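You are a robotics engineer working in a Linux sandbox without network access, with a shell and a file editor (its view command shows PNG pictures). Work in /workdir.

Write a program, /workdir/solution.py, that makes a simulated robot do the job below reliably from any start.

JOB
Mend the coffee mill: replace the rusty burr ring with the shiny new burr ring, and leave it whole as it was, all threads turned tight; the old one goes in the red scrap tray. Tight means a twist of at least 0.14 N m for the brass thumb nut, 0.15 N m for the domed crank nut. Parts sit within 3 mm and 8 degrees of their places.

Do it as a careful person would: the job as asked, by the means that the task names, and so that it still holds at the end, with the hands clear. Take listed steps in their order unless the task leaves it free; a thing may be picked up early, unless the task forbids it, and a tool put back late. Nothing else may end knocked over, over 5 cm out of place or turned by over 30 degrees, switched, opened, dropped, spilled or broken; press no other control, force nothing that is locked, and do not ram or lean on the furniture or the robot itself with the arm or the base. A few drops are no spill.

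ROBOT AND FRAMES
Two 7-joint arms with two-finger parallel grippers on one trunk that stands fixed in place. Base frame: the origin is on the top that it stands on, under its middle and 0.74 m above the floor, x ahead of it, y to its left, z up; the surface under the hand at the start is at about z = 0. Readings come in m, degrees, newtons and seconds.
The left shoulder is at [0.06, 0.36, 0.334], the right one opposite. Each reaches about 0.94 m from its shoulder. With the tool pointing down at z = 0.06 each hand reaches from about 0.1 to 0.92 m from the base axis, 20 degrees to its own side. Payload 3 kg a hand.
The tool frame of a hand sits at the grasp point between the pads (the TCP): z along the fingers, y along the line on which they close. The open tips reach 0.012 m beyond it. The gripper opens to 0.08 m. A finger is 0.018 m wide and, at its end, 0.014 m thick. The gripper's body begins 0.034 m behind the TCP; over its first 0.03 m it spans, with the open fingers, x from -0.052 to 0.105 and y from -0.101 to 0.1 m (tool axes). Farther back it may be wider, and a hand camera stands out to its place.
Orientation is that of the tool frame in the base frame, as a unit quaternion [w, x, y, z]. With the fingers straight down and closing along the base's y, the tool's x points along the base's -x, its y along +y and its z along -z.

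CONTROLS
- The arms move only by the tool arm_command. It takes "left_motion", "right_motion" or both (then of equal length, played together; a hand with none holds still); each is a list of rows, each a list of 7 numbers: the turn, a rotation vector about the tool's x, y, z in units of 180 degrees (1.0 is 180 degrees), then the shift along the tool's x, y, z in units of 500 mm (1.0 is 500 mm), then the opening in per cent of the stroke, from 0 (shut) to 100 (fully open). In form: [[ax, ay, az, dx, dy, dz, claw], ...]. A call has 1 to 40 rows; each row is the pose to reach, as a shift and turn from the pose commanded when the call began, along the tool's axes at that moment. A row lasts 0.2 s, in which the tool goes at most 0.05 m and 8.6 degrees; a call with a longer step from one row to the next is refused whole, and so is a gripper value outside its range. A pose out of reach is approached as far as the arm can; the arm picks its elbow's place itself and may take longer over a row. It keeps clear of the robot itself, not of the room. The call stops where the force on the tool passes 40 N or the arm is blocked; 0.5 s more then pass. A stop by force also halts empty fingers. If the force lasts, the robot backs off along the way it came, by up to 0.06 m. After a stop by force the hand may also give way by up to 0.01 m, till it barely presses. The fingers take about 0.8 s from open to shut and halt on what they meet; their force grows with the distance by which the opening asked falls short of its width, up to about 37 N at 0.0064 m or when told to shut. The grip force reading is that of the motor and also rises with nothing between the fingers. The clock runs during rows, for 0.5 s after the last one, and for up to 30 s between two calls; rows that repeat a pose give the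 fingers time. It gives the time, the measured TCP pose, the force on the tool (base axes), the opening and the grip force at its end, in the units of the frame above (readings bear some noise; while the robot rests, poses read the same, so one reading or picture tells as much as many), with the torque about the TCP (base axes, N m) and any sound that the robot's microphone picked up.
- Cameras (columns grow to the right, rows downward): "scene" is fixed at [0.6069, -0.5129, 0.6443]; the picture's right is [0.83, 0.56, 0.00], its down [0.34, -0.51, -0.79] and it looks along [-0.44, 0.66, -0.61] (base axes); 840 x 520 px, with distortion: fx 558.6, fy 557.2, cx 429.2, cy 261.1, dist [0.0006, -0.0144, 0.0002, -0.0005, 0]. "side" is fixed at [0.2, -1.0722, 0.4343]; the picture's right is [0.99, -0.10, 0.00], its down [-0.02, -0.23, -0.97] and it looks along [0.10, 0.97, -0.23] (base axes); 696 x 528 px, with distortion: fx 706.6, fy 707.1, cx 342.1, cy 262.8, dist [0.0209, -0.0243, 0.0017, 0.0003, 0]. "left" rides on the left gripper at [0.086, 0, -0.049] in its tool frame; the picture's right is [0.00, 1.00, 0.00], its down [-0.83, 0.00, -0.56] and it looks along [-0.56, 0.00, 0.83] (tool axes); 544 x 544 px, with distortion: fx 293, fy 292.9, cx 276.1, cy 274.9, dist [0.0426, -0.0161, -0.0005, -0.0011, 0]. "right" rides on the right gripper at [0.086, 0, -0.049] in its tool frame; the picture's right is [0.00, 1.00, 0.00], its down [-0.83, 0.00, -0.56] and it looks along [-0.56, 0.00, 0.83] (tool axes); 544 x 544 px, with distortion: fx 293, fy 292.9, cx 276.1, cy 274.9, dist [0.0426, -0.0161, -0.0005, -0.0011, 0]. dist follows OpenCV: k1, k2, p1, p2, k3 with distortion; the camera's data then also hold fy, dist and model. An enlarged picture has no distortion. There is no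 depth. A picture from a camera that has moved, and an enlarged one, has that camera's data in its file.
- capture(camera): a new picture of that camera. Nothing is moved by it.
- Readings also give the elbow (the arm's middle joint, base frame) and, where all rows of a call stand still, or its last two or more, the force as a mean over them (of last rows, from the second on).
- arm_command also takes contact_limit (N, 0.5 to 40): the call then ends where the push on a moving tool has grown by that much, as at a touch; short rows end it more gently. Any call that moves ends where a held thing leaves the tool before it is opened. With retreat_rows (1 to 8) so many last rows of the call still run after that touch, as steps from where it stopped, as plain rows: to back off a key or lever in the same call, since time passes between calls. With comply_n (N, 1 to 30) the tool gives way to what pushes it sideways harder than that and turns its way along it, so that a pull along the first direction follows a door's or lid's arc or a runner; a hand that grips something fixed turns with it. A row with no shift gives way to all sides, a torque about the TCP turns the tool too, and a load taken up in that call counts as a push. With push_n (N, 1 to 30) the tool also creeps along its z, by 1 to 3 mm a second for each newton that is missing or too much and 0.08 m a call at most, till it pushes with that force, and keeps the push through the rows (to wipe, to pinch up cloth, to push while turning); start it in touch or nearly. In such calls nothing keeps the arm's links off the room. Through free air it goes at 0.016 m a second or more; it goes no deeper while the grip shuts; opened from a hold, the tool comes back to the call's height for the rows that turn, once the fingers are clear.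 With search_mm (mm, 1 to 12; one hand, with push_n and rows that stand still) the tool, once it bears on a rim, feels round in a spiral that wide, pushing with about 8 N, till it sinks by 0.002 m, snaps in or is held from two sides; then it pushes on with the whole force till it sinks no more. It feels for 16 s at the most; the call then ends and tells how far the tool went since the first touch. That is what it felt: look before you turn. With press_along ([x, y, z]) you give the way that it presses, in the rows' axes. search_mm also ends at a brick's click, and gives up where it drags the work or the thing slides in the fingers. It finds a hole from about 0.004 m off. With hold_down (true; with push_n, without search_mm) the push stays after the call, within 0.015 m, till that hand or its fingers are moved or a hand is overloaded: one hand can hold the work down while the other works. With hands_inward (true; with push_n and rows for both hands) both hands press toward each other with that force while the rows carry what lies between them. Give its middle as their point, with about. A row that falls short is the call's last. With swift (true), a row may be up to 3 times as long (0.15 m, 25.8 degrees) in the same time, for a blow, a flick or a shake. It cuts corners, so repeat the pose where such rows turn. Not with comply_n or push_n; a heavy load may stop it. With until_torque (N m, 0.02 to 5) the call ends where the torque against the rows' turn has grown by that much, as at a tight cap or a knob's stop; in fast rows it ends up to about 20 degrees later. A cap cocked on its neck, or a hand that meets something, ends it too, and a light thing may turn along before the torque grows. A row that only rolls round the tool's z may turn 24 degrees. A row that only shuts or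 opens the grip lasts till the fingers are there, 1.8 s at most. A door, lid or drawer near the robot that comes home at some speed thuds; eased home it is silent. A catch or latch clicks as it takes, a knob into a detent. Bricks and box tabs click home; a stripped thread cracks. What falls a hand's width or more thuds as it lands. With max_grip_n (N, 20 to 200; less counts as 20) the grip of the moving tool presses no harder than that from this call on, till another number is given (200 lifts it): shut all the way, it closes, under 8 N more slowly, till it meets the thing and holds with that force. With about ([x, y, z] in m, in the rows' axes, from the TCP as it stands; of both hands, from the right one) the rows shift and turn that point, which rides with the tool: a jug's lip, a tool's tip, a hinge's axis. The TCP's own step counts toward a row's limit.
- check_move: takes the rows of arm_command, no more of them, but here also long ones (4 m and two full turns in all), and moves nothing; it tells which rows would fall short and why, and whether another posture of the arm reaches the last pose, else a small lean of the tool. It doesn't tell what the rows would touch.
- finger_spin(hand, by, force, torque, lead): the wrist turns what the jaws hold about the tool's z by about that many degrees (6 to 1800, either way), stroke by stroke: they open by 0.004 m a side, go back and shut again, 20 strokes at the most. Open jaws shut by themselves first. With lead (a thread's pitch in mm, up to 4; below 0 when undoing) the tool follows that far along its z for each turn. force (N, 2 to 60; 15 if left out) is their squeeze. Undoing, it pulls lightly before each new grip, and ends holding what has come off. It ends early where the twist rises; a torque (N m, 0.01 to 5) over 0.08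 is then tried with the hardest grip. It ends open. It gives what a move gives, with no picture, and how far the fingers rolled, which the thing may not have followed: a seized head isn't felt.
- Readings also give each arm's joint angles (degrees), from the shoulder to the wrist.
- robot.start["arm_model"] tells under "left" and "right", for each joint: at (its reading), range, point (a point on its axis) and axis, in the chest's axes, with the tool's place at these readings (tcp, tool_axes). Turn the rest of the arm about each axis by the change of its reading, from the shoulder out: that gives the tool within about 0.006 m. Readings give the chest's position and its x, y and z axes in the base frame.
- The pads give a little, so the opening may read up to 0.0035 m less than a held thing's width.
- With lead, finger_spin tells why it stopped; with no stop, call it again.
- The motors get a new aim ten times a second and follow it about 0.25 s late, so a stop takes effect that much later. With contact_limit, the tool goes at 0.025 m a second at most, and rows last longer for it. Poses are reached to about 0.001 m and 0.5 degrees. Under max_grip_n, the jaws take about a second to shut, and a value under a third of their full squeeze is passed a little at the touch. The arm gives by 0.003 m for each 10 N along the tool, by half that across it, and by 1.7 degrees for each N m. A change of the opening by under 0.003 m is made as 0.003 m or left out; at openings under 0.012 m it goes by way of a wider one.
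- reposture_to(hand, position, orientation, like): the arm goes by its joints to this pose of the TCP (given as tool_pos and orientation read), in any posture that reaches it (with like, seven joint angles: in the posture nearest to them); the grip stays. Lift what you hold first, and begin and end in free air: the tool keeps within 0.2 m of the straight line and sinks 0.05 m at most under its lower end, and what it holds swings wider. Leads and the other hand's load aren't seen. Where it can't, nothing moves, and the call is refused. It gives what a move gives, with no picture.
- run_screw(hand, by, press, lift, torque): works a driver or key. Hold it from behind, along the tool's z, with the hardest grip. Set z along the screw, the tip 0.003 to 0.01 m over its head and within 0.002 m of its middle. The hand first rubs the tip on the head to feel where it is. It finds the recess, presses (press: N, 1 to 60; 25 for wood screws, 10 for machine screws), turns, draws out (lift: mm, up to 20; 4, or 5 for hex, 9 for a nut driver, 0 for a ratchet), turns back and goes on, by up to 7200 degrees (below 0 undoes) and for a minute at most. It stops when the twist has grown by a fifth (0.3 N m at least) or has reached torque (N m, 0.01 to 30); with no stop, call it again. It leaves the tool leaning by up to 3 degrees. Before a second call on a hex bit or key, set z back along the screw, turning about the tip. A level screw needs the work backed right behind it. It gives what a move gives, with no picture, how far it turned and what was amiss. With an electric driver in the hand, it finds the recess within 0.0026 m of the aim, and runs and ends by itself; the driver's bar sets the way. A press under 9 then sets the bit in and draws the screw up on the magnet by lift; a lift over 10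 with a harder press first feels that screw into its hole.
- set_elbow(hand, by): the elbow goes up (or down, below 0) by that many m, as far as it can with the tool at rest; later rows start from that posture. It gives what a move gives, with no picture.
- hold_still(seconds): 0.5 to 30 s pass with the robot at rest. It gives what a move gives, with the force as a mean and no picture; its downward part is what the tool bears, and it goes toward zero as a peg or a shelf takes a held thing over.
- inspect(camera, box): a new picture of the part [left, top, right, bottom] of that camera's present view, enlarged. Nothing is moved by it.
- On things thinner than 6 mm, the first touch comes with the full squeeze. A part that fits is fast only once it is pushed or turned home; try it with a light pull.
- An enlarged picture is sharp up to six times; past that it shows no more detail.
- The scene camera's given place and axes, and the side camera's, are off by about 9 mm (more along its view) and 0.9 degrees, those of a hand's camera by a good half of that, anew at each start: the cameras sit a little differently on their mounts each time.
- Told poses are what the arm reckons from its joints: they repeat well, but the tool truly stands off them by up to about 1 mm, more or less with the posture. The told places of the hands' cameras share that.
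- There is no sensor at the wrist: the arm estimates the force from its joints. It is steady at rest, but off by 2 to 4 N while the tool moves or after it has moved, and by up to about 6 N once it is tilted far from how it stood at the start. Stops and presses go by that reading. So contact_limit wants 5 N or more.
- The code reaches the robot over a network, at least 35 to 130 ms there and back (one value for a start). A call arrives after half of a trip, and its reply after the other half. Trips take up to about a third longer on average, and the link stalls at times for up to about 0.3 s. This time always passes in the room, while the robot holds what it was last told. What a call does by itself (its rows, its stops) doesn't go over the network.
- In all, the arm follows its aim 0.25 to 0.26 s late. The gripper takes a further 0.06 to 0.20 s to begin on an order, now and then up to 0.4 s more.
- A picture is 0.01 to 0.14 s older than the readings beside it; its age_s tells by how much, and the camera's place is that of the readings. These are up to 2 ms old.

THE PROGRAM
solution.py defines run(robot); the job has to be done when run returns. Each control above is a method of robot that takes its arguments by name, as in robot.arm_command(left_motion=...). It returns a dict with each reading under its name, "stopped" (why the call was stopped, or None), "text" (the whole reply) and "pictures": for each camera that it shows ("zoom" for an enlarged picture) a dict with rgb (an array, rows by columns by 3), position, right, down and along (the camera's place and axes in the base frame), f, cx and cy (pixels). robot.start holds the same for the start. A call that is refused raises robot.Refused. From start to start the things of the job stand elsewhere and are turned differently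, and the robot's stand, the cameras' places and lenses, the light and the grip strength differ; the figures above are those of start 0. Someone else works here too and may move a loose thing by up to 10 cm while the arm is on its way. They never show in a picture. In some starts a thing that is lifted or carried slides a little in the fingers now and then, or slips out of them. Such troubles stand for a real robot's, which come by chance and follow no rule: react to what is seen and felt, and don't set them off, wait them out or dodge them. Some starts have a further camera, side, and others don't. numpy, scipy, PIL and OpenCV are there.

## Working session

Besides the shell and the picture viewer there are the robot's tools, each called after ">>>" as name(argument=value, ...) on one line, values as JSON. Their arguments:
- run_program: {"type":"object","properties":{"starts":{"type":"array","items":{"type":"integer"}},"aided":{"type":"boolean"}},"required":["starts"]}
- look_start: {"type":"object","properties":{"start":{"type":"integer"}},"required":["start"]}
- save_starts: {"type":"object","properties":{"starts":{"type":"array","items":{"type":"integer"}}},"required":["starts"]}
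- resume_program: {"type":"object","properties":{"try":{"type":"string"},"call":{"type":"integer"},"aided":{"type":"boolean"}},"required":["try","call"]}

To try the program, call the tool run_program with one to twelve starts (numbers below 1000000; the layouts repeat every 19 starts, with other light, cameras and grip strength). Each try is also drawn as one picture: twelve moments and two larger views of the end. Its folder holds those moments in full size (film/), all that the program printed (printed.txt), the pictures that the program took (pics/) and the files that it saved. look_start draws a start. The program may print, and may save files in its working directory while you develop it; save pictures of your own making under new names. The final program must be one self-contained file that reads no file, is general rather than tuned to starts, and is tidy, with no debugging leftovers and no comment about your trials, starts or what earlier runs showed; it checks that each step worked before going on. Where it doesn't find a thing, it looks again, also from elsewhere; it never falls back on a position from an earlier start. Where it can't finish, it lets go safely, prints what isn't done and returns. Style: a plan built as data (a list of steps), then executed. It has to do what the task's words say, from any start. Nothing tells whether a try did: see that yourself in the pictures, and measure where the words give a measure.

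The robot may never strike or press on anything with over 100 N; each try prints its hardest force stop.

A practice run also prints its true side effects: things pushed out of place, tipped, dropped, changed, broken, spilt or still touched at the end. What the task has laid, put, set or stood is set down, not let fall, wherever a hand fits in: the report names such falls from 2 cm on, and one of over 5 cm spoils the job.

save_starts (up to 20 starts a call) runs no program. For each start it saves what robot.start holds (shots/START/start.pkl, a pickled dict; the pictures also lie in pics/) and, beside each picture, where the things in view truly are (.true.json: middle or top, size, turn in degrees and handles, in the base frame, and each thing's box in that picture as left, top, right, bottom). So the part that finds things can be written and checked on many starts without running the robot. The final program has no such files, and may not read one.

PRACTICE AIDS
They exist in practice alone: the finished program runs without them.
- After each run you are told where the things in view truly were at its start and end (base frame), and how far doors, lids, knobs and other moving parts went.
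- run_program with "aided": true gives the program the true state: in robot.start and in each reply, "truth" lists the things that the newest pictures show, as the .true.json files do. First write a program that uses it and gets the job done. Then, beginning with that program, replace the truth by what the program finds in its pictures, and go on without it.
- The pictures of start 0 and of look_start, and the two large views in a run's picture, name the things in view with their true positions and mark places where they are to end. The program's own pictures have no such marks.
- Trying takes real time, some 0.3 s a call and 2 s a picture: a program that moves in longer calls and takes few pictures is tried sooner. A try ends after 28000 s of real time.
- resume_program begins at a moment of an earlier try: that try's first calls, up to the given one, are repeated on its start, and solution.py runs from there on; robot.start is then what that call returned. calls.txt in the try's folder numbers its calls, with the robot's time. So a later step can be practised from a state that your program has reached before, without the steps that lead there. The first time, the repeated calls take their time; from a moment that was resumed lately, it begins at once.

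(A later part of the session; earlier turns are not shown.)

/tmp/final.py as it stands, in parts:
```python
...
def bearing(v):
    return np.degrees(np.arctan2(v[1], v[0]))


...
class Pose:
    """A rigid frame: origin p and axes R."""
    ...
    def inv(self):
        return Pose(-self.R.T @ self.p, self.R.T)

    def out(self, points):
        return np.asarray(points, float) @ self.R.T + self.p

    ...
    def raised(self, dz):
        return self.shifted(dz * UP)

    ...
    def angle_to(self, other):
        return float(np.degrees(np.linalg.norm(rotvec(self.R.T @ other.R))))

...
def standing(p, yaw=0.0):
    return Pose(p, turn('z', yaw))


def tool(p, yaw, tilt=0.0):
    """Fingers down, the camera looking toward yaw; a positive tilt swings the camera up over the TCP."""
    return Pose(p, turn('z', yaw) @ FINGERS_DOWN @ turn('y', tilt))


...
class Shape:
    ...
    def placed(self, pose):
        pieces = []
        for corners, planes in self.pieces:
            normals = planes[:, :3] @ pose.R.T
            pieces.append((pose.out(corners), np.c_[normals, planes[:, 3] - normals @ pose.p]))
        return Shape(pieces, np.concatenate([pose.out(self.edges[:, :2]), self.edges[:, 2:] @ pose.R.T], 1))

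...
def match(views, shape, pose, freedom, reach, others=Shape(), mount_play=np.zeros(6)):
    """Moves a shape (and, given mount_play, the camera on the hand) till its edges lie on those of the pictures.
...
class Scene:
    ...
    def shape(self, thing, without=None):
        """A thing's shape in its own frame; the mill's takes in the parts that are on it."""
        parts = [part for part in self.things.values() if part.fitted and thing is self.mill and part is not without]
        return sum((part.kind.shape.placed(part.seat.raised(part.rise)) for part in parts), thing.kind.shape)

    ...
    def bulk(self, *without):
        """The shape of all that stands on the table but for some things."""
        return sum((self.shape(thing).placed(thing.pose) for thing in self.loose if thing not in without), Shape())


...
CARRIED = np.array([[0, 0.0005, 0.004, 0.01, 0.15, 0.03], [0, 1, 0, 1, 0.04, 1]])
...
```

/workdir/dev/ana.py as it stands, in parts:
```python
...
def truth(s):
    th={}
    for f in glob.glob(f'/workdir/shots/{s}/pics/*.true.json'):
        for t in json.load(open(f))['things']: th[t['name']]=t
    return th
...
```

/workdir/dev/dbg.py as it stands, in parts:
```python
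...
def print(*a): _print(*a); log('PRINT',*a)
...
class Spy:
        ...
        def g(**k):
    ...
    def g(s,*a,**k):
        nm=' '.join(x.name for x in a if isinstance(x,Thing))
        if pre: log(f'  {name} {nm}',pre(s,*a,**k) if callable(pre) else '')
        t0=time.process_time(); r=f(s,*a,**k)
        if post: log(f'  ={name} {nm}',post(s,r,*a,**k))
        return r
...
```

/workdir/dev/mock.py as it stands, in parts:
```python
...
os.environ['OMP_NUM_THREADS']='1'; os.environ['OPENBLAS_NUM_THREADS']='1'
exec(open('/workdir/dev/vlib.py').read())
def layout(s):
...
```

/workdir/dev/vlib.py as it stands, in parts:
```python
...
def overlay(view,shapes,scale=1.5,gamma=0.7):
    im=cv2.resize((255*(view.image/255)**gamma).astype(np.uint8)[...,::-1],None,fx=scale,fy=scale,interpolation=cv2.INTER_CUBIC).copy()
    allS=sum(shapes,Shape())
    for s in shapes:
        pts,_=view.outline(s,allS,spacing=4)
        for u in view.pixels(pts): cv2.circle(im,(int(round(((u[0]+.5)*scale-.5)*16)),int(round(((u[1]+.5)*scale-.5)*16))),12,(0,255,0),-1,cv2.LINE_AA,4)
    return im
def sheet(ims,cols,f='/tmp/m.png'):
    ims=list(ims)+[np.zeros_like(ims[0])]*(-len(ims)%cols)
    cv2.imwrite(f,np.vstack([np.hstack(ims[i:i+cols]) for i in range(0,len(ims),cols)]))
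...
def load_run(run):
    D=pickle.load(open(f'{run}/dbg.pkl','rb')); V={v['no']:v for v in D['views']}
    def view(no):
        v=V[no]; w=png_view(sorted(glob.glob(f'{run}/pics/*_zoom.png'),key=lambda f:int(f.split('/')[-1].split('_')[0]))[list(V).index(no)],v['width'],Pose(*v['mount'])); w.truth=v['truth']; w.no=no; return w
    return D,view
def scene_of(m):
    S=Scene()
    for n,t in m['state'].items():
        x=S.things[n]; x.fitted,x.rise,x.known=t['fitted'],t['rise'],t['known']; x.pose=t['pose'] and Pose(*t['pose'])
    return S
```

```bash
cd /workdir; awk '/STEP lay_aside second/{c++} c==1' runs/037_start11/log.txt | sed -n '1,62p' | cut -c1-200
```

```text
STEP lay_aside second thumb nut call 150 t317.1
  take_off second thumb nut 
  travel  merit 1.94 to (0.2705,0.3445,0.2600|-74.6,180.0) end (0.2705,0.3445,0.2600|-39.6,180.0) q[ 74.  38.  -1.  73.   1.  68. -32.]
    #151 t319.0 arm5 p[0.2558, 0.1123, 0.2599] F[-1.3, -0.7, -0.4] Tz0.13 w0.0347 J[68, -1, 0, 131, 0, 50, -22]  
    #152 t321.5 rep0 p[0.2711, 0.3443, 0.2592] F[-2.0, -0.1, 0.9] Tz0.17 w0.0347 J[73, 38, 1, 73, 0, 68, -32]  
    #153 t322.4 arm1 p[0.2711, 0.3442, 0.2596] F[-1.9, -0.2, 1.1] Tz0.14 w0.0347 J[73, 38, 1, 74, 0, 68, -32]  
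    #155 t323.6 arm2 p[0.2712, 0.3442, 0.2595] F[-2.0, -0.1, 1.0] Tz0.14 w0.0347 J[73, 38, 1, 74, 0, 68, -32]  
    #157 t325.1 arm4 p[0.2709, 0.3449, 0.2603] F[-1.3, -0.4, 0.5] Tz0.22 w0.0347 J[80, 39, -10, 73, 7, 69, 25]  
  =best_match coffee mill (0.2702,0.3431,0.0000|-131.4,0.0) ([156, 158], 0.77) was (0.2705,0.3445,0.0000|-132.1,0.0)
    #159 t327.7 arm3 p[0.266, 0.4109, 0.1999] F[-0.6, 0.2, 0.6] Tz0.07 w0.0347 J[74, 62, 4, 40, -3, 78, 30]  
    #160 t328.7 arm1 p[0.2661, 0.411, 0.2002] F[-0.9, 0.2, 0.6] Tz0.1 w0.0299 J[74, 62, 4, 40, -3, 78, 30]  
    #161 t330.5 arm1 p[0.2657, 0.4109, 0.1743] F[-2.0, -1.2, 0.9] Tz0.13 w0.0299 J[61, 67, 35, 41, -33, 78, 38]  
    #162 t333.9 arm14 p[0.266, 0.4108, 0.1142] F[-1.8, 0.6, -0.2] Tz-0.1 w0.0299 J[60, 72, 38, 43, -37, 74, 40]  
    #163 t335.1 arm1 p[0.2658, 0.4111, 0.1142] F[-1.8, 1.6, -0.2] Tz-0.08 w0.0209 J[60, 72, 38, 43, -37, 73, 40]  
        T thumb[([0.256, 0.111, 0.008], 132.0, 0), ([0.267, 0.411, 0.103], -132.0, 0)]
  unscrew second thumb nut 
    #164 t343.7 arm30 p[0.2664, 0.4107, 0.1133] F[0.3, 2.5, -0.6] Tz0.15 w0.0207 J[58, 73, 42, 43, -41, 74, -55]  
        T box[([0.27, 0.344, 0.087], -131.0, 0)] hopper[([0.27, 0.344, 0.118], -86.0, 0)] thumb[([0.256, 0.111, 0.008], 132.0, 0), ([0.266, 0.411, 0.104], 158.0, 0)] rusty[([0.27, 0.343, 0.093], -131.
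    #165 t353.3 arm33 p[0.2663, 0.411, 0.1144] F[0.2, -1.8, 0.7] Tz0.1 w0.0209 J[58, 73, 43, 43, -43, 74, -54]  
        T thumb[([0.256, 0.111, 0.008], 132.0, 0), ([0.266, 0.411, 0.105], 85.0, 0)] rusty[([0.27, 0.343, 0.093], -132.0, 0)]
    #166 t363.3 arm33 p[0.2655, 0.4113, 0.115] F[-1.7, -1.1, 2.5] Tz0.18 w0.0207 J[57, 74, 44, 44, -44, 74, -54]  
        T box[([0.27, 0.343, 0.087], -131.0, 0)] thumb[([0.256, 0.111, 0.008], 132.0, 0), ([0.265, 0.411, 0.105], 11.0, 0)] rusty[([0.27, 0.343, 0.093], -131.0, 0)]
    #167 t373.5 arm33 p[0.2664, 0.411, 0.1142] F[-1.5, 1.5, 0.7] Tz0.17 w0.0209 J[57, 74, 45, 43, -45, 75, -54]  
        T box[([0.27, 0.343, 0.087], -132.0, 0)] hopper[([0.271, 0.344, 0.118], -87.0, 0)] thumb[([0.256, 0.111, 0.008], 132.0, 0), ([0.266, 0.411, 0.106], -59.0, 0)] rusty[([0.27, 0.343, 0.093], -132
    #168 t383.7 arm33 p[0.2667, 0.4109, 0.1139] F[0.2, 1.3, 1.3] Tz0.11 w0.0212 J[58, 73, 42, 44, -42, 74, -54]  
        T thumb[([0.256, 0.111, 0.008], 132.0, 0), ([0.266, 0.411, 0.107], -134.0, 0)]
    #169 t393.4 arm33 p[0.2646, 0.4115, 0.1143] F[-0.3, 5.2, 0.1] Tz0.15 w0.0207 J[58, 73, 43, 43, -42, 74, -54]  
        T box[([0.27, 0.343, 0.087], -131.0, 0)] hopper[([0.27, 0.344, 0.118], -86.0, 0)] thumb[([0.256, 0.111, 0.008], 132.0, 0), ([0.265, 0.411, 0.108], 155.0, 0)] rusty[([0.27, 0.343, 0.093], -131.
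    #170 t403.4 arm33 p[0.2657, 0.4115, 0.1135] F[-0.6, 0.8, -0.2] Tz0.11 w0.0212 J[58, 73, 42, 43, -42, 74, -55]  
        T hopper[([0.271, 0.344, 0.118], -87.0, 0)] thumb[([0.256, 0.111, 0.008], 132.0, 0), ([0.265, 0.411, 0.109], 82.0, 0)] rusty[([0.271, 0.343, 0.093], -132.0, 0)]
    #171 t413.0 arm33 p[0.2656, 0.4112, 0.1147] F[-1.3, 3.1, 0.7] Tz0.19 w0.0207 J[58, 73, 42, 44, -42, 74, -55]  
        T box[([0.27, 0.343, 0.087], -132.0, 0)] thumb[([0.256, 0.111, 0.008], 132.0, 0), ([0.266, 0.411, 0.109], 10.0, 0)]
    #172 t420.2 arm22 p[0.266, 0.4111, 0.1143] F[-0.9, -0.2, 0.8] Tz0.0 w0.0212 J[59, 72, 40, 44, -40, 74, -55]  
        T thumb[([0.256, 0.111, 0.008], 132.0, 0), ([0.266, 0.411, 0.109], -158.0, 0)]
    #173 t422.2 arm7 p[0.2663, 0.411, 0.1182] F[0.0, -1.4, 0.2] Tz0.03 w0.0212 J[59, 72, 40, 44, -40, 74, -55]  
        T thumb[([0.256, 0.111, 0.008], 132.0, 0), ([0.267, 0.411, 0.113], -158.0, 0)]
    #174 t423.2 arm2 p[0.2661, 0.411, 0.1144] F[-0.3, -1.3, 0.7] Tz-0.01 w0.0212 J[59, 72, 40, 44, -40, 73, -55]  
        T thumb[([0.256, 0.111, 0.008], 132.0, 0), ([0.266, 0.411, 0.109], -158.0, 0)]
  =check_load  second thumb nut fresh inside [-0.1 -0.  -0.1][0. 0. 0.] seen [-0.8 -0.1 -1.1][-0.1  0.4  0. ] ([175], 0.18)
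    #176 t425.7 arm8 p[0.2659, 0.4108, 0.1304] F[-1.1, -0.2, -0.3] Tz-0.02 w0.0212 J[58, 71, 40, 44, -39, 74, -55]  
        T thumb[([0.256, 0.111, 0.008], 132.0, 0), ([0.266, 0.411, 0.125], -158.0, 0)]
    #177 t428.1 arm9 p[0.2654, 0.411, 0.1998] F[-1.1, 0.0, -1.0] Tz-0.08 w0.0207 J[60, 67, 41, 40, -37, 81, -56]  
        T thumb[([0.256, 0.111, 0.008], 132.0, 0), ([0.266, 0.411, 0.181], -156.0, 1)]
  park  
  travel  merit 1.81 to (0.2920,0.0399,0.2600|-60.0,180.0) end (0.2920,0.0399,0.0164|-60.0,180.0) q[ 61.  -9.  -1. 140.  -0.  49. -60.]
    #178 t429.6 arm3 p[0.2707, 0.3447, 0.2598] F[-0.6, -0.1, 0.0] Tz0.08 w0.0207 J[41, 49, 51, 72, -37, 75, -51]  
        T thumb[([0.256, 0.111, 0.008], 132.0, 0), ([0.271, 0.344, 0.241], -156.0, 1)]
    #179 t432.4 rep0 p[0.2922, 0.0394, 0.2598] F[-1.7, 0.5, -0.8] Tz0.08 w0.0207 J[59, -9, 1, 140, 0, 49, -60]  
        T thumb[([0.256, 0.111, 0.008], 132.0, 0), ([0.292, 0.039, 0.241], -177.0, 1)]
    #180 t433.2 arm1 p[0.2922, 0.0396, 0.26] F[-1.7, 0.5, -0.8] Tz0.07 w0.0207 J[59, -9, 1, 140, 0, 49, -60]  
  =check_load  second thumb nut  inside [-0.1 -0.   1.3][ 0.  -4.5 -0. ] seen [-0.7 -0.2  0.3][-0.1 -6.4 -0.1] ([182], 0.26)
    #183 t435.2 arm5 p[0.2919, 0.0401, 0.0747] F[-0.6, -0.4, 0.7] Tz0.32 w0.0207 J[58, 16, 1, 142, -10, 24, -51]  
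        T thumb[([0.256, 0.111, 0.008], 132.0, 0), ([0.293, 0.039, 0.056], -177.0, 4)]
    #184 t437.8 arm10 p[0.2924, 0.0406, 0.0271] F[-1.8, 0.8, 0.7] Tz0.16 w0.0207 J[61, 24, -2, 141, -10, 17, -51]  
        T thumb[([0.256, 0.111, 0.008], 132.0, 0), ([0.293, 0.039, 0.008], -177.0, 4)]
    #185 t439.1 arm9 p[0.2924, 0.0399, 0.0268] F[-1.8, 1.0, 0.2] Tz0.16 w0.0207 J[61, 24, -2, 141, -10, 17, -51] stopped in row 3 (right hand): the force on the tool changed by as much as was asked; t
        T thumb[([0.256, 0.111, 0.008], 132.0, 0), ([0.293, 0.039, 0.008], -177.0, 1)]
    #186 t440.5 arm9 p[0.2924, 0.0403, 0.0267] F[-2.0, 1.0, 0.6] Tz0.14 w0.0207 J[62, 24, -2, 140, -10, 18, -50] stopped in row 4 (right hand): the force on the tool changed by as much as was asked; t
  =lower  err [ 0.4  0.2 11.9] F[-2.   1.   0.6] second thumb nut
PRINT take off the second thumb nut: something is in the way under the second thumb nut
  recover  
    #187 t441.3 arm1 p[0.2924, 0.0403, 0.0267] F[-1.8, 1.3, 0.4] Tz0.14 w0.0207 J[62, 24, -2, 140, -10, 18, -50]  
```

```bash
cd /workdir; cat > /tmp/v.py <<'EOF'
import sys
exec(open('/workdir/dev/vlib.py').read())
run=sys.argv[1]; D,view=load_run('/workdir/runs/'+run); ims=[]
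for no in map(int,sys.argv[2].split(',')):
    v=view(no); m=[m for m in D['matches'] if no in m['views']]
    if not m: ims.append(overlay(v,[],1.0)); continue
    m=m[-1]; S=scene_of(m); t=S.things[m['name']]
    P=v.tool@Pose(*m['pose']) if m['kind']=='hand' else Pose(*m['pose'])
    im=overlay(v,[S.shape(t).placed(P)],1.0); cv2.putText(im,f"{no} {m['name']} {m['support']}",(5,20),0,0.6,(0,255,255),2); ims.append(im)
sheet(ims,min(3,len(ims)))
EOF
cp /tmp/v.py dev/v.py; python3 dev/v.py 037_start11 175,182; grep -h "=check_load" runs/037*/log.txt | sed 's/  */ /g' | awk '{print}' | cut -c13-170 | head -80
```

```text
 domed nut fresh inside [1.2 0. 0.5][0. 0. 0.] seen [-0.3 -0.2 0.4][-0.1 -0.4 -0.1] ([72], 0.35)
 domed nut inside [1.2 0. 0.5][ 0. -0. 0.] seen [-0.3 -0.1 0.4][ 0. -0.3 -0.2] ([79], 0.38)
 crank fresh inside [-0. -0. -0.2][-0. 0.4 0. ] seen [ 0.3 0.1 -0.4][-0.1 1.9 -0.4] ([99], 0.21)
 crank inside [-0. -0. -0.2][-0. 0.4 0. ] seen [ 0.3 0.1 -0.4][-0.1 1.9 -0.4] ([106], 0.19)
 first thumb nut fresh inside [0.5 0. 0.6][0. 0. 0.] seen [ 0.2 -0.1 -0.4][ 0. 0.6 -0.1] ([137], 0.25)
 first thumb nut inside [0.5 0. 0.8][ 0. 0. -0.] seen [ 0.2 -0.1 -0.2][ 0. 0.7 -0. ] ([144], 0.2)
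 second thumb nut fresh inside [-0.1 -0. -0.1][0. 0. 0.] seen [-0.8 -0.1 -1.1][-0.1 0.4 0. ] ([175], 0.18)
 second thumb nut inside [-0.1 -0. 1.3][ 0. -4.5 -0. ] seen [-0.7 -0.2 0.3][-0.1 -6.4 -0.1] ([182], 0.26)
 second thumb nut inside [-0.1 -0. 1.9][-0. -1.6 -0. ] seen [-0.7 -0.5 0.9][-0. -1.2 0. ] ([214], 0.3)
 second thumb nut inside [-0.1 -0. 1.1][-0. -3.1 -0. ] seen [-0.7 -0.4 0.1][-0. -4.9 -0.1] ([246], 0.3)
 second thumb nut inside [-0.2 -0. 1.9][-0. -8.3 0. ] seen [-0.8 -0.7 0.8][ 0. -12.5 0. ] ([278], 0.31)
 second thumb nut inside [-0.4 0. 2.9][-0. -8.3 0. ] seen [-0.9 -0.6 1.7][ -0.1 -11.9 -0. ] ([310], 0.29)
 second thumb nut inside [-0.4 0. 2.7][-0. -8.3 0. ] seen [-0.9 -0.9 1.6][ -0.2 -13. -0.1] ([342], 0.3)
 second thumb nut inside [-0.5 0. 2.9][-0. -9.7 0. ] seen [-1.1 -0.9 1.7][ -0.3 -16.7 -0.2] ([374], 0.29)
 domed nut fresh inside [-0.7 -0. 0.4][0. 0. 0.] seen [-0.6 0.3 -0.6][ 0. 0.2 -0. ] ([62], 0.4)
 domed nut inside [-0.7 -0. 0.4][ 0. -0. -0.] seen [-0.6 0.4 -0.6][ 0.1 0.2 -0.1] ([69], 0.32)
 crank fresh inside [-0.6 -0. 0.3][0. 0. 0.] seen [-0.8 0.2 -0.2][-0.1 1. 0.3] ([89], 0.29)
 crank inside [-0.6 0. -1.3][-0. 0.3 0. ] seen [-0.8 0.3 -1.7][-0.2 3.7 0.3] ([96], 0.25)
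 first thumb nut fresh inside [ 0.6 0. -0.3][0. 0. 0.] seen [ 0.6 0.3 -1.2][-0. 0.1 -0.2] ([127], 0.2)
 first thumb nut inside [ 0.6 0. -0.3][0. 0. 0.] seen [ 0.6 0.4 -1.2][ 0.1 0.4 -0.2] ([134], 0.17)
 second thumb nut fresh inside [0.3 0. 6.3][ 0. -0.2 0. ] seen [1.7 0.4 8.3][-0. -1.6 0.2] ([165], 0.35)
 second thumb nut inside [0.3 0. 6.3][ 0. -0.2 0. ] seen [1.7 0.4 8.3][-0. -1.6 0.2] ([172], 0.15)
 hopper fresh inside [ 0.4 -0. 0.2][ 0. 0. -0.] seen [-0.5 0.3 0.6][0. 0.1 0.7] ([192], 0.32)
 hopper inside [ 0.4 -0. 0.2][ 0. -0. -0.] seen [-0.5 0.6 0.7][-0.1 0.1 1.2] ([199], 0.26)
 rusty burr ring fresh inside [-0.4 0. 0.2][ 0. 0.6 -0. ] seen [-1.7 0.3 -0.4][-0. 2. -0.1] ([217], 0.55)
 rusty burr ring inside [-2.6 -0. 2.5][ 0. 0.6 -0. ] seen [-3.9 0.3 1.9][-0. 2. -0.5] ([229], 0.44)
 new burr ring fresh inside [ 0.1 -0. -0.3][-0. -0. -0.] seen [-0.5 0.3 -0.1][-0.4 -0.6 0.2] ([247], 0.14)
 new burr ring inside [ 0.5 0. -1.3][-0. 0.8 0. ] seen [-0.1 0.6 -1.1][-0.3 2.6 0.1] ([254], 0.14)
 new burr ring fresh inside [-0.2 -0. -0.1][-0. -0.3 0. ] seen [-0.6 0.3 -0.5][-0. -1.7 -0.2] ([273], 0.58)
 new burr ring inside [-1.6 -0. 1.3][-0. -0.5 0. ] seen [-2. 0.4 0.9][ 0.4 -4.2 -0.7] ([282], 0.69)
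 hopper fresh inside [-0. 0. -0.2][-0. 0. -0.] seen [-0.9 0.2 1.1][ 0.3 -1.1 -0.3] ([305], 0.24)
 hopper inside [ 0. -0. 2.4][ 0. 0. -0.] seen [-0.9 0.2 3.7][ 0.1 -1. 0.1] ([316], 0.46)
 first thumb nut fresh inside [ 0.1 0. -0.1][0. 0. 0.] seen [ 0.6 0.3 -0.8][-0.1 -0.8 -0.1] ([342], 0.14)
 first thumb nut inside [ 0.1 0. -0.3][ 0. -0. 0.] seen [ 0.5 0.3 -1.1][ 0. 0.6 -0.1] ([353], 0.28)
 second thumb nut fresh inside [0. 0. 0.4][0. 0. 0.] seen [ 0.6 0.5 -0.1][ 0.1 -1.4 0.2] ([399], 0.24)
 second thumb nut inside [0. 0. 0.1][ 0. 0. -0.] seen [ 0.6 0.3 -0.4][0. 0.2 0.2] ([410], 0.19)
 crank fresh inside [-0.5 -0. -0.2][ 0. -0.4 0. ] seen [-2. 0.2 0.3][-0. -1.8 -0.6] ([454], 0.25)
 crank inside [-0.5 -0. -0.7][ 0. -0.4 0. ] seen [-2. 0.2 -0.1][-0. -1.1 -0.1] ([465], 0.29)
 crank inside [-0.5 -0. -0.8][ 0. -0.2 -0. ] seen [-2. 0.2 -0.2][-0.1 1.4 0.2] ([471], 0.32)
 domed nut fresh inside [-0.4 -0. 0.4][0. 0. 0.] seen [-0.8 0.4 0.6][0.4 0.2 0. ] ([493], 0.29)
 domed nut inside [-0.4 0. 0.3][0. 0. 0.] seen [-0.8 0.4 0.5][ 0.5 -0.2 0. ] ([504], 0.33)
 domed nut fresh inside [ 0. -0. -0.4][0. 0. 0.] seen [-0.6 0.3 -0.6][ 0.2 -0.1 0. ] ([62], 0.34)
 domed nut inside [ 0. 0. -0.4][-0. 0. 0.] seen [-0.6 0.4 -0.6][ 0.2 -0.1 0. ] ([69], 0.28)
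 crank fresh inside [-0.2 0. 0. ][ 0. 0.4 -0. ] seen [-0.6 0.3 -0. ][-0.3 1.9 -0. ] ([89], 0.34)
 crank inside [-0.2 0. -3. ][0. 2.7 0. ] seen [-0.6 0.2 -3. ][-0.4 6.4 -0.2] ([96], 0.3)
 first thumb nut fresh inside [ 1.2 -0. -0.2][0. 0. 0.] seen [ 2.7 0.4 -1. ][-0.2 0.4 -0.2] ([129], 0.29)
 first thumb nut inside [ 1.2 -0. -0.2][-0. -0. 0.] seen [ 2.7 0.4 -1. ][-0.2 0.4 -0.4] ([136], 0.25)
 second thumb nut fresh inside [-0.5 0. 0.7][0. 0. 0.] seen [-2. 0.3 -1.1][-0. 1.4 -0.1] ([167], 0.35)
 second thumb nut inside [-0.5 0. 0.7][ 0. 0. -0.] seen [-2. 0.3 -1.1][-0. 1.4 -0.1] ([174], 0.24)
 hopper fresh inside [ 0.2 0. -0. ][0. 0. 0.] seen [-0.6 0.2 0.4][-0. -0.3 1.2] ([194], 0.26)
 hopper inside [ 0.2 -0. 2.4][0. 0. 0.] seen [-0.6 0.3 2.8][-0.2 -0.2 4.9] ([201], 0.52)
 rusty burr ring fresh inside [-0.3 0. 0.4][-0. 0.7 0. ] seen [-1. 0.3 0.5][ 0. 2.1 -0.2] ([219], 0.55)
 rusty burr ring inside [ 0.2 0. -0. ][-0. 0.7 0. ] seen [-0.5 0.4 -0. ][ 0.2 0.2 -0.2] ([231], 0.68)
 new burr ring fresh inside [ 0.1 -0. -0.1][-0. -0.1 -0. ] seen [-1.2 0.6 -0.7][-0.5 -1.5 -0.5] ([251], 0.17)
 new burr ring inside [ 0.1 0. -0.6][-0. 0.4 0. ] seen [-1.3 0.5 -1.2][ 0. 1.3 -1.4] ([258], 0.22)
 new burr ring fresh inside [-1.3 -0. 1.2][ 0. 0. -0.] seen [-3.5 0.4 1.8][ 0.1 -1.4 -0.2] ([276], 0.71)
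 new burr ring inside [-1.3 -0. 1.2][0. 0. 0.] seen [-3.5 0.5 1.8][ 0.2 -1.4 -0.2] ([285], 0.73)
 hopper fresh inside [-0.1 0. 0.2][ 0. 0. -0.] seen [0.4 0.2 0.5][ 0.2 -0.4 -1.2] ([308], 0.27)
 hopper inside [-0.1 0. 0.1][ 0. -0. -0.] seen [0.4 0. 0.4][ 0. -0.2 -1.7] ([319], 0.25)
 first thumb nut fresh inside [-0.1 0. 0.2][0. 0. 0.] seen [ 0.2 0.3 -0.6][-0. -1.3 0.1] ([344], 0.22)
 first thumb nut inside [-0.1 -0. -0.1][ 0. 0. -0.] seen [ 0.2 0.3 -0.9][-0. 0.5 0. ] ([355], 0.33)
 second thumb nut fresh inside [-0.2 0. -0.5][0. 0. 0.] seen [-0.1 0.3 -1.4][-0. -1. -0.1] ([399], 0.24)
 second thumb nut inside [-0.2 -0. -0.7][ 0. -0. 0.] seen [-0.2 0.3 -1.7][-0.2 0.8 0. ] ([410], 0.3)
 crank fresh inside [-0.5 0. 0. ][-0. 0.1 -0. ] seen [-2. 0.3 0.1][-0.1 1.5 0.4] ([454], 0.3)
 crank inside [-0.5 -0. -0.2][ 0. 0.2 -0. ] seen [-2. 0.3 -0. ][-0.1 4. 0.4] ([465], 0.38)
 crank inside [-0.5 -0. 0.3][ 0. 0.2 -0. ] seen [-2. 0.3 0.4][-0.1 3.4 0.3] ([471], 0.42)
 domed nut fresh inside [-0.1 -0. -0. ][0. 0. 0.] seen [-0.3 0.3 -0.3][ 0. 0. -0.] ([493], 0.34)
 domed nut inside [-0.1 0. -0.1][ 0. -0. -0.] seen [-0.3 0.3 -0.4][ 0. -0. -0.1] ([513], 0.32)
 domed nut fresh inside [0.3 0. 0.2][0. 0. 0.] seen [-0.7 0. -0.1][-0.3 -0.2 0. ] ([62], 0.41)
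 domed nut inside [0.3 0. 0.2][ 0. -0. 0.] seen [-0.7 0. -0.1][-0.4 -0.2 0. ] ([69], 0.33)
 crank fresh inside [-0.3 0. 0. ][ 0. 0.5 -0. ] seen [-1.8 0.1 -0.1][-0.1 1.9 0.2] ([89], 0.44)
 crank inside [-0.4 0. -3.1][0. 1.9 0. ] seen [-1.9 0.1 -3.1][-0.1 5.7 0.1] ([96], 0.32)
 first thumb nut fresh inside [-0.1 -0. 0. ][0. 0. 0.] seen [-0.8 0.1 -1.1][-0. 0.9 0.1] ([129], 0.18)
 first thumb nut inside [-0.1 0. 0. ][-0. -0. 0.] seen [-0.8 0.1 -1.1][-0. 1. 0.1] ([136], 0.23)
 second thumb nut fresh inside [ 0.4 0. -0.4][0. 0. 0.] seen [-0.7 0.1 -1.3][ 0. 0.6 -0. ] ([167], 0.22)
 second thumb nut inside [ 0.4 -0. -0.4][ 0. -0. -0.] seen [-0.7 0.1 -1.3][-0. 0.5 -0. ] ([174], 0.26)
 hopper fresh inside [-0. -0. -0.5][ 0. -0. 0.] seen [0.1 0. 0.4][-0.3 0.1 1.1] ([195], 0.3)
 hopper inside [-0. -0. 1.9][0. 0. 0.] seen [0.1 0.1 2.8][-0.2 -0.2 1.6] ([202], 0.42)
 rusty burr ring fresh inside [-0.3 0. -0.2][ 0. 0.4 -0. ] seen [-1.6 0.1 -0.4][-0.1 1.8 0.1] ([220], 0.6)
 rusty burr ring inside [ 0.1 -0. -0.5][ 0. 0.4 -0. ] seen [-1.3 0.1 -0.8][0. 0.1 0.1] ([232], 0.68)
```

View /tmp/m.png

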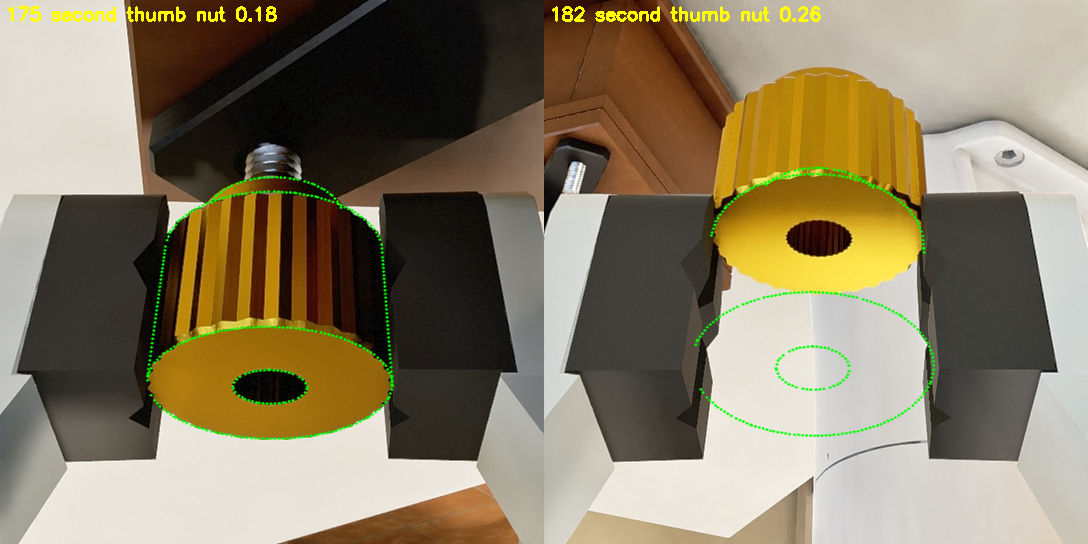

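```bash
cd /workdir; cat > dev/slides.py <<'EOF'
import sys
exec(open('/workdir/dev/vlib.py').read())
SH={'domed nut':('dome',0.0095),'crank':('crank',0.0185),'first thumb nut':('thumb',0.008),'second thumb nut':('thumb',0.008),'hopper':('hopper',0.028),'rusty burr ring':('rusty',0.011),'new burr ring':('new',0.011)}
for run in sys.argv[1:]:
    D,view=load_run(run)
    for m in D['matches']:
        if m['kind']!='hand': continue
        v=view(m['views'][0]); S=scene_of(m); part=S.things[m['name']]
        ins=Pose(*m['load'][1:])
        grip=min(part.kind.grips,key=lambda g:g.hold.inv().angle_to(ins)); seen=grip.hold.inv()
        nm,h=SH[m['name']]; c=min((np.array(t[0]) for t in v.truth[nm]),key=lambda c:np.linalg.norm(c-v.tool.p))
        tz=(v.tool@seen).out(part.middle)[2]-c[2]
        pivot=standing(v.tool.p,bearing(v.tool.R[:,1])-90); level=pivot.inv()@v.tool
        shape=part.kind.shape.placed(level@seen); things=S.bulk()
        fits=[match([v],shape,pivot.raised(-s),CARRIED[0]+[0.001,0,0,0,0,0],0.003,things) for s in np.arange(0,0.0151,0.003)]
        b=max(fits,key=lambda f:f[1]); z=lambda f:(pivot.p[2]-f[0].p[2])*1000
        print(run[-7:],v.no,f"{m['name']:17s} true {tz*1000:5.1f} best {z(b):5.1f} {'BAD' if abs(z(b)-tz*1000)>2 else '   '}",' '.join(f'{z(f):4.1f}:{f[1]:.2f}' for f in fits))
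EOF
python3 dev/slides.py runs/037_start11 runs/037_start13 runs/037_start16 runs/037_start18
```

```text
start11 72 domed nut         true  -0.1 best   0.4      0.4:0.76  3.0:0.38  6.2:0.38 10.3:0.38 12.6:0.44 15.0:0.37
start11 79 domed nut         true  -0.2 best   0.3      0.3:0.72  2.0:0.44  7.1:0.42 10.3:0.33 12.3:0.37 14.4:0.41
start11 99 crank             true   2.1 best  -0.4 BAD -0.4:0.33  2.4:0.20  4.2:0.23  9.1:0.21 13.4:0.30 14.4:0.12
start11 106 crank             true   1.6 best  -0.4 BAD -0.4:0.28  2.9:0.20  5.0:0.18  9.1:0.23 10.6:0.20 14.4:0.11
start11 137 first thumb nut   true   0.3 best  -0.4     -0.4:0.77  3.4:0.32  5.2:0.26 10.6:0.40 11.4:0.37 14.1:0.26
start11 144 first thumb nut   true   0.7 best  -0.3     -0.3:0.88  2.2:0.39  6.0:0.20 11.0:0.32 12.1:0.29 14.3:0.29
start11 175 second thumb nut  true  -0.1 best  -1.2     -1.2:0.77  2.7:0.28  7.1:0.19  9.4:0.47 10.1:0.51 15.0:0.26
start11 182 second thumb nut  true  13.1 best  12.7      0.1:0.37 -0.0:0.34  7.7:0.29 12.6:0.82 12.7:0.82 12.7:0.82
start11 214 second thumb nut  true  13.3 best  12.5      0.3:0.45  0.9:0.47  5.6:0.30  9.8:0.36 12.4:0.81 12.5:0.83
start11 246 second thumb nut  true  13.2 best  12.1     -1.0:0.51  3.5:0.26  7.8:0.24 12.1:0.81 12.2:0.80 12.2:0.79
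start11 278 second thumb nut  true  12.7 best  12.1     -0.1:0.44  0.9:0.36  7.8:0.30  9.4:0.37 12.1:0.79 12.1:0.79
start11 310 second thumb nut  true  12.4 best  12.4      0.6:0.34  2.2:0.47  6.2:0.24 12.4:0.79 12.4:0.79 12.4:0.78
start11 342 second thumb nut  true  12.4 best  12.3      0.3:0.30  1.7:0.43  5.7:0.19 12.3:0.81 12.3:0.83 12.3:0.81
start11 374 second thumb nut  true  13.2 best  12.3      0.6:0.40  2.0:0.44  7.0:0.25 12.2:0.82 12.3:0.82 12.3:0.82
start13 62 domed nut         true   0.0 best  -0.8     -0.8:0.74  2.6:0.35  7.0:0.39 10.0:0.35 11.7:0.46 14.8:0.31
start13 69 domed nut         true  -0.6 best  -0.7     -0.7:0.67  2.3:0.32  8.5:0.30 10.0:0.32 11.6:0.34 14.1:0.27
start13 89 crank             true   2.9 best  14.3 BAD  0.4:0.35  3.5:0.22  6.2:0.30  9.5:0.34 13.0:0.36 14.3:0.38
start13 96 crank             true   3.0 best   9.6 BAD  0.4:0.24  4.6:0.25  4.7:0.24  9.6:0.31 10.4:0.21 14.6:0.15
start13 127 first thumb nut   true   0.2 best  -1.2     -1.2:0.87  3.1:0.28  5.5:0.21 10.5:0.48 11.1:0.36 15.7:0.23
start13 134 first thumb nut   true  -0.5 best  -1.1     -1.1:0.85  1.5:0.32  6.1:0.16 10.7:0.33 11.4:0.25 13.0:0.16
start13 165 second thumb nut  true   0.2 best  -0.6     -0.6:0.82  2.3:0.27  5.6:0.22  9.6:0.43 10.4:0.35 15.1:0.26
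start13 172 second thumb nut  true   0.7 best  -0.7     -0.7:0.86  2.6:0.24  5.5:0.17  9.7:0.31 10.4:0.23 16.1:0.12
start13 192 hopper            true   0.2 best   0.7      0.7:0.53  1.2:0.47  8.1:0.31  8.3:0.30 10.9:0.20 16.3:0.18
start13 199 hopper            true  -0.2 best   1.0      1.0:0.48  1.1:0.46  7.2:0.24  8.1:0.22 11.5:0.14 17.2:0.14
start13 217 rusty burr ring   true   0.5 best   1.6      1.0:0.66  1.0:0.65  1.6:0.66  3.7:0.58  5.2:0.37 15.0:0.00
start13 229 rusty burr ring   true   3.1 best   2.9      2.9:0.64  2.9:0.64  2.9:0.64  2.9:0.65  2.9:0.65 21.1:0.32
start13 247 new burr ring     true   0.0 best   0.1      0.1:0.62  0.1:0.62  7.2:0.16  7.8:0.16 11.6:0.12 15.6:0.24
start13 254 new burr ring     true   0.1 best  -0.1     -0.1:0.57  2.6:0.33  5.3:0.15  8.5:0.16 11.7:0.13 15.3:0.22
start13 273 new burr ring     true   0.2 best   0.1      0.1:0.68  0.1:0.67  0.1:0.66  1.7:0.62 17.5:0.24 19.8:0.28
start13 282 new burr ring     true   0.5 best   1.7      1.7:0.69  1.7:0.70  1.7:0.70  1.7:0.70  2.1:0.68 19.4:0.28
start13 305 hopper            true   0.4 best   1.1      1.1:0.48  0.8:0.44  6.6:0.23  8.7:0.19 12.2:0.16 15.4:0.21
start13 316 hopper            true   2.9 best   3.3      3.1:0.45  3.3:0.51  3.5:0.45 10.0:0.26 11.3:0.17 14.8:0.18
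start13 342 first thumb nut   true   0.2 best  -1.3     -1.3:0.73  1.7:0.41  4.6:0.16 11.7:0.20 11.8:0.23 13.1:0.16
start13 353 first thumb nut   true   0.2 best  -1.1     -1.1:0.89  3.0:0.26  4.3:0.24 10.5:0.31 11.3:0.25 15.9:0.13
start13 399 second thumb nut  true   0.5 best  -0.0     -0.0:0.65 -0.0:0.64  5.6:0.24  8.4:0.17 12.8:0.18 13.0:0.20
start13 410 second thumb nut  true   0.4 best  -0.4     -0.4:0.88  3.2:0.31  5.2:0.25 11.2:0.30 11.7:0.33 15.2:0.16
start13 454 crank             true  -0.6 best  -0.4     -0.4:0.39  2.2:0.24  6.0:0.25  9.3:0.20 11.4:0.30 12.5:0.19
start13 465 crank             true   0.3 best  -0.5     -0.5:0.59  2.6:0.24  5.9:0.20 11.4:0.24 11.6:0.26 12.8:0.19
start13 471 crank             true  -0.3 best  -0.1     -0.1:0.44  2.6:0.29  5.1:0.17  7.4:0.18 11.7:0.30 16.1:0.16
start13 493 domed nut         true   0.1 best   0.5      0.5:0.62  1.2:0.40  3.5:0.34 11.1:0.21 12.6:0.33 15.6:0.26
start13 504 domed nut         true   0.9 best   0.5      0.5:0.72  1.2:0.51  5.3:0.33 11.3:0.32 12.4:0.34 15.1:0.28
start16 62 domed nut         true  -1.0 best  -0.7     -0.7:0.82  3.1:0.37  5.9:0.34  8.9:0.38 13.1:0.33 13.7:0.29
start16 69 domed nut         true  -1.0 best  -0.8     -0.8:0.80  2.6:0.29  8.2:0.26  8.3:0.25 13.1:0.28 13.3:0.29
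start16 89 crank             true   2.0 best  -0.6 BAD -0.6:0.46  4.2:0.36  6.9:0.36  9.7:0.36 12.2:0.43 13.8:0.31
start16 96 crank             true   1.8 best   0.2      0.2:0.39  4.7:0.37  4.7:0.35  9.5:0.31 10.4:0.29 14.5:0.24
start16 129 first thumb nut   true  -0.2 best  -0.5     -0.5:0.76 -0.5:0.74  5.3:0.27 10.1:0.31 13.9:0.43 14.9:0.42
start16 136 first thumb nut   true   0.0 best  -0.6     -0.6:0.87 -0.6:0.87  5.5:0.25  9.8:0.22 13.8:0.28 14.4:0.24
start16 167 second thumb nut  true  -0.4 best  -1.5     -1.5:0.85  2.0:0.29  6.9:0.35 10.3:0.41 10.5:0.39 15.3:0.22
start16 174 second thumb nut  true   0.1 best  -1.5     -1.5:0.89  2.2:0.21  7.4:0.37 10.2:0.30 10.4:0.29 16.0:0.19
start16 194 hopper            true  -0.3 best   0.4      0.4:0.57  0.4:0.57  7.3:0.27  7.7:0.29 11.4:0.22 16.1:0.13
start16 201 hopper            true   1.8 best   2.8      2.8:0.52  3.0:0.51  3.0:0.44  9.8:0.22 11.8:0.23 15.4:0.19
start16 219 rusty burr ring   true   0.5 best   1.1      1.1:0.65  1.1:0.65  1.1:0.65  1.1:0.66  1.3:0.62 15.0:0.00
start16 231 rusty burr ring   true  -0.1 best   0.4      0.4:0.69  0.4:0.68  0.4:0.68  0.5:0.66 16.5:0.25 17.5:0.28
start16 251 new burr ring     true  -0.2 best  -0.9     -0.9:0.55  2.9:0.18  3.9:0.18  7.5:0.13 14.9:0.09 16.2:0.24
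start16 258 new burr ring     true  -0.1 best  -1.3     -1.3:0.59  2.9:0.22  3.9:0.21  7.5:0.10 14.9:0.12 16.3:0.23
start16 276 new burr ring     true  -0.0 best   0.7      0.7:0.68  0.8:0.67  0.9:0.62  1.7:0.67 16.8:0.27 17.2:0.27
start16 285 new burr ring     true   0.1 best   0.9      0.9:0.69  1.2:0.65  1.2:0.66  1.3:0.67  1.9:0.66 14.1:0.37
start16 308 hopper            true   0.1 best   1.0      1.0:0.51  0.3:0.49  3.1:0.39  8.3:0.16 13.3:0.17 14.8:0.21
start16 319 hopper            true  -0.1 best   0.4      0.9:0.48  0.4:0.52  3.0:0.37  8.8:0.19 13.4:0.21 14.2:0.22
start16 344 first thumb nut   true   0.1 best  -0.7     -0.7:0.75 -0.6:0.73  5.9:0.23  9.5:0.32 13.2:0.17 13.3:0.22
start16 355 first thumb nut   true  -0.1 best  -0.9     -0.9:0.85  3.5:0.29  4.3:0.30  8.9:0.28 12.7:0.25 13.9:0.21
start16 399 second thumb nut  true  -0.6 best  -1.5     -1.5:0.79 -0.6:0.48  6.7:0.22 10.3:0.25 11.9:0.29 12.4:0.27
start16 410 second thumb nut  true  -0.1 best  -1.8     -1.8:0.84  3.2:0.34  5.8:0.20 10.6:0.30 10.8:0.30 15.0:0.14
start16 454 crank             true  -0.4 best  -0.4     -0.4:0.54  3.2:0.23  8.0:0.29 11.6:0.25 12.5:0.21 12.7:0.22
start16 465 crank             true   3.4 best  -1.3 BAD -1.3:0.62  2.5:0.42  7.5:0.38 11.4:0.38 11.9:0.34 12.5:0.26
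start16 471 crank             true   3.5 best  -0.2 BAD -0.2:0.50  2.5:0.41  6.3:0.39  7.5:0.39 12.8:0.29 13.2:0.29
start16 493 domed nut         true  -0.6 best  -0.4     -0.4:0.74  3.4:0.37  3.4:0.37  8.8:0.19 13.7:0.28 13.4:0.29
start16 513 domed nut         true   0.1 best  -0.5     -0.5:0.79  3.5:0.34  3.7:0.34  8.1:0.30 13.6:0.31 13.7:0.29
start18 62 domed nut         true  -0.3 best  -0.1     -0.1:0.85  3.7:0.38  7.6:0.33  8.5:0.40 13.0:0.40 15.4:0.38
start18 69 domed nut         true  -0.3 best  -0.2     -0.2:0.75  3.8:0.40  3.2:0.37 10.7:0.26 13.1:0.36 14.9:0.31
start18 89 crank             true   2.1 best  -0.9 BAD -0.9:0.46  3.3:0.39  6.3:0.37  9.4:0.36 12.0:0.40 13.3:0.29
start18 96 crank             true   3.9 best   9.0 BAD  0.3:0.31  2.7:0.33  6.1:0.32  9.0:0.40  9.6:0.32 13.7:0.22
start18 129 first thumb nut   true  -0.3 best  -1.2     -1.2:0.87  3.1:0.28  6.8:0.27 10.8:0.34 10.7:0.34 15.5:0.25
start18 136 first thumb nut   true  -0.1 best  -1.2     -1.2:0.87  2.9:0.22  5.9:0.18 11.3:0.21 11.4:0.26 16.6:0.12
start18 167 second thumb nut  true  -0.5 best  -1.4     -1.4:0.85  2.7:0.21  6.3:0.18 10.5:0.48 10.9:0.51 15.2:0.25
start18 174 second thumb nut  true  -0.4 best  -1.5     -1.5:0.88  2.6:0.30  6.0:0.21 10.0:0.37 10.6:0.38 15.5:0.20
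start18 195 hopper            true  -0.4 best   0.3      0.3:0.49  0.3:0.49  6.6:0.30  8.3:0.28 11.2:0.24 14.3:0.23
start18 202 hopper            true   2.7 best   2.9      2.8:0.53  2.9:0.59  2.9:0.57  9.0:0.27 10.5:0.21 14.8:0.19
start18 220 rusty burr ring   true   0.2 best   0.9      0.9:0.72  1.0:0.71  1.0:0.69  1.1:0.69  1.9:0.71 15.0:0.00
start18 232 rusty burr ring   true   0.2 best   0.3      0.3:0.66  0.3:0.67  0.3:0.67  1.4:0.64 15.9:0.29 17.0:0.27
start18 257 new burr ring     true  -0.2 best  -0.1     -0.0:0.56 -0.1:0.68  3.9:0.21  7.3:0.16 14.0:0.08 15.7:0.09
start18 264 new burr ring     true  -0.3 best   0.2      0.3:0.54  0.2:0.56  4.1:0.18  7.4:0.12 14.5:0.07 15.3:0.08
start18 282 new burr ring     true   0.5 best   1.7      1.7:0.68  1.5:0.67  2.3:0.67  2.3:0.66 19.2:0.33 19.5:0.35
start18 291 new burr ring     true   0.1 best   2.2 BAD  2.2:0.70  2.2:0.71  2.2:0.71  2.2:0.71  2.2:0.71 15.1:0.31
start18 314 hopper            true  -0.1 best   1.0      1.0:0.50  0.5:0.48  2.8:0.36  8.8:0.23 13.3:0.21 14.1:0.20
start18 326 hopper            true   0.2 best   0.6      0.7:0.51  0.6:0.55  3.5:0.37  8.6:0.23 13.2:0.19 14.1:0.21
start18 351 first thumb nut   true   0.4 best  -0.3     -0.3:0.75 -0.3:0.75  5.7:0.23  9.4:0.31 12.4:0.21 13.0:0.24
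start18 362 first thumb nut   true   2.9 best   1.8      1.8:0.90  1.8:0.91  5.8:0.20  9.3:0.19 12.0:0.35 15.0:0.27
start18 407 second thumb nut  true   0.6 best  -0.2     -0.2:0.78 -0.2:0.79  5.7:0.20  9.4:0.30 12.8:0.21 13.4:0.21
start18 418 second thumb nut  true   0.1 best  -0.6     -0.6:0.88 -0.6:0.88  6.8:0.18  9.2:0.35 12.5:0.25 12.5:0.25
start18 424 second thumb nut  true   1.7 best   0.7      0.7:0.86  0.7:0.86  5.0:0.25  9.0:0.29 13.0:0.34 13.6:0.28
start18 466 crank             true  -0.5 best  -0.6     -0.6:0.56  2.6:0.22  7.0:0.25 11.2:0.25 11.4:0.25 11.6:0.23
start18 477 crank             true  -0.4 best  -0.8     -0.8:0.58  1.9:0.36  7.0:0.26 11.5:0.26 11.6:0.27 11.7:0.25
start18 483 crank             true  -0.6 best  -0.1     -0.1:0.55  2.7:0.32  6.7:0.22 11.3:0.27 11.9:0.24 15.0:0.19
start18 505 domed nut         true  -0.8 best  -0.3     -0.3:0.75  0.9:0.45  3.8:0.32  9.7:0.25 13.0:0.37 15.0:0.32
start18 525 domed nut         true  -0.3 best  -0.3     -0.3:0.77  3.7:0.37  6.7:0.38  8.9:0.33 12.9:0.36 14.8:0.26
```

```bash
cd /workdir; python3 dev/v.py 037_start18 89,96,466; cp /tmp/m.png /tmp/m1.png; python3 dev/v.py 037_start16 454,465,471; python3 -c "
import cv2,numpy as np
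cv2.imwrite('/tmp/m.png',np.vstack([cv2.imread('/tmp/m1.png'),cv2.imread('/tmp/m.png')]))"
```

```text
(no output)
```

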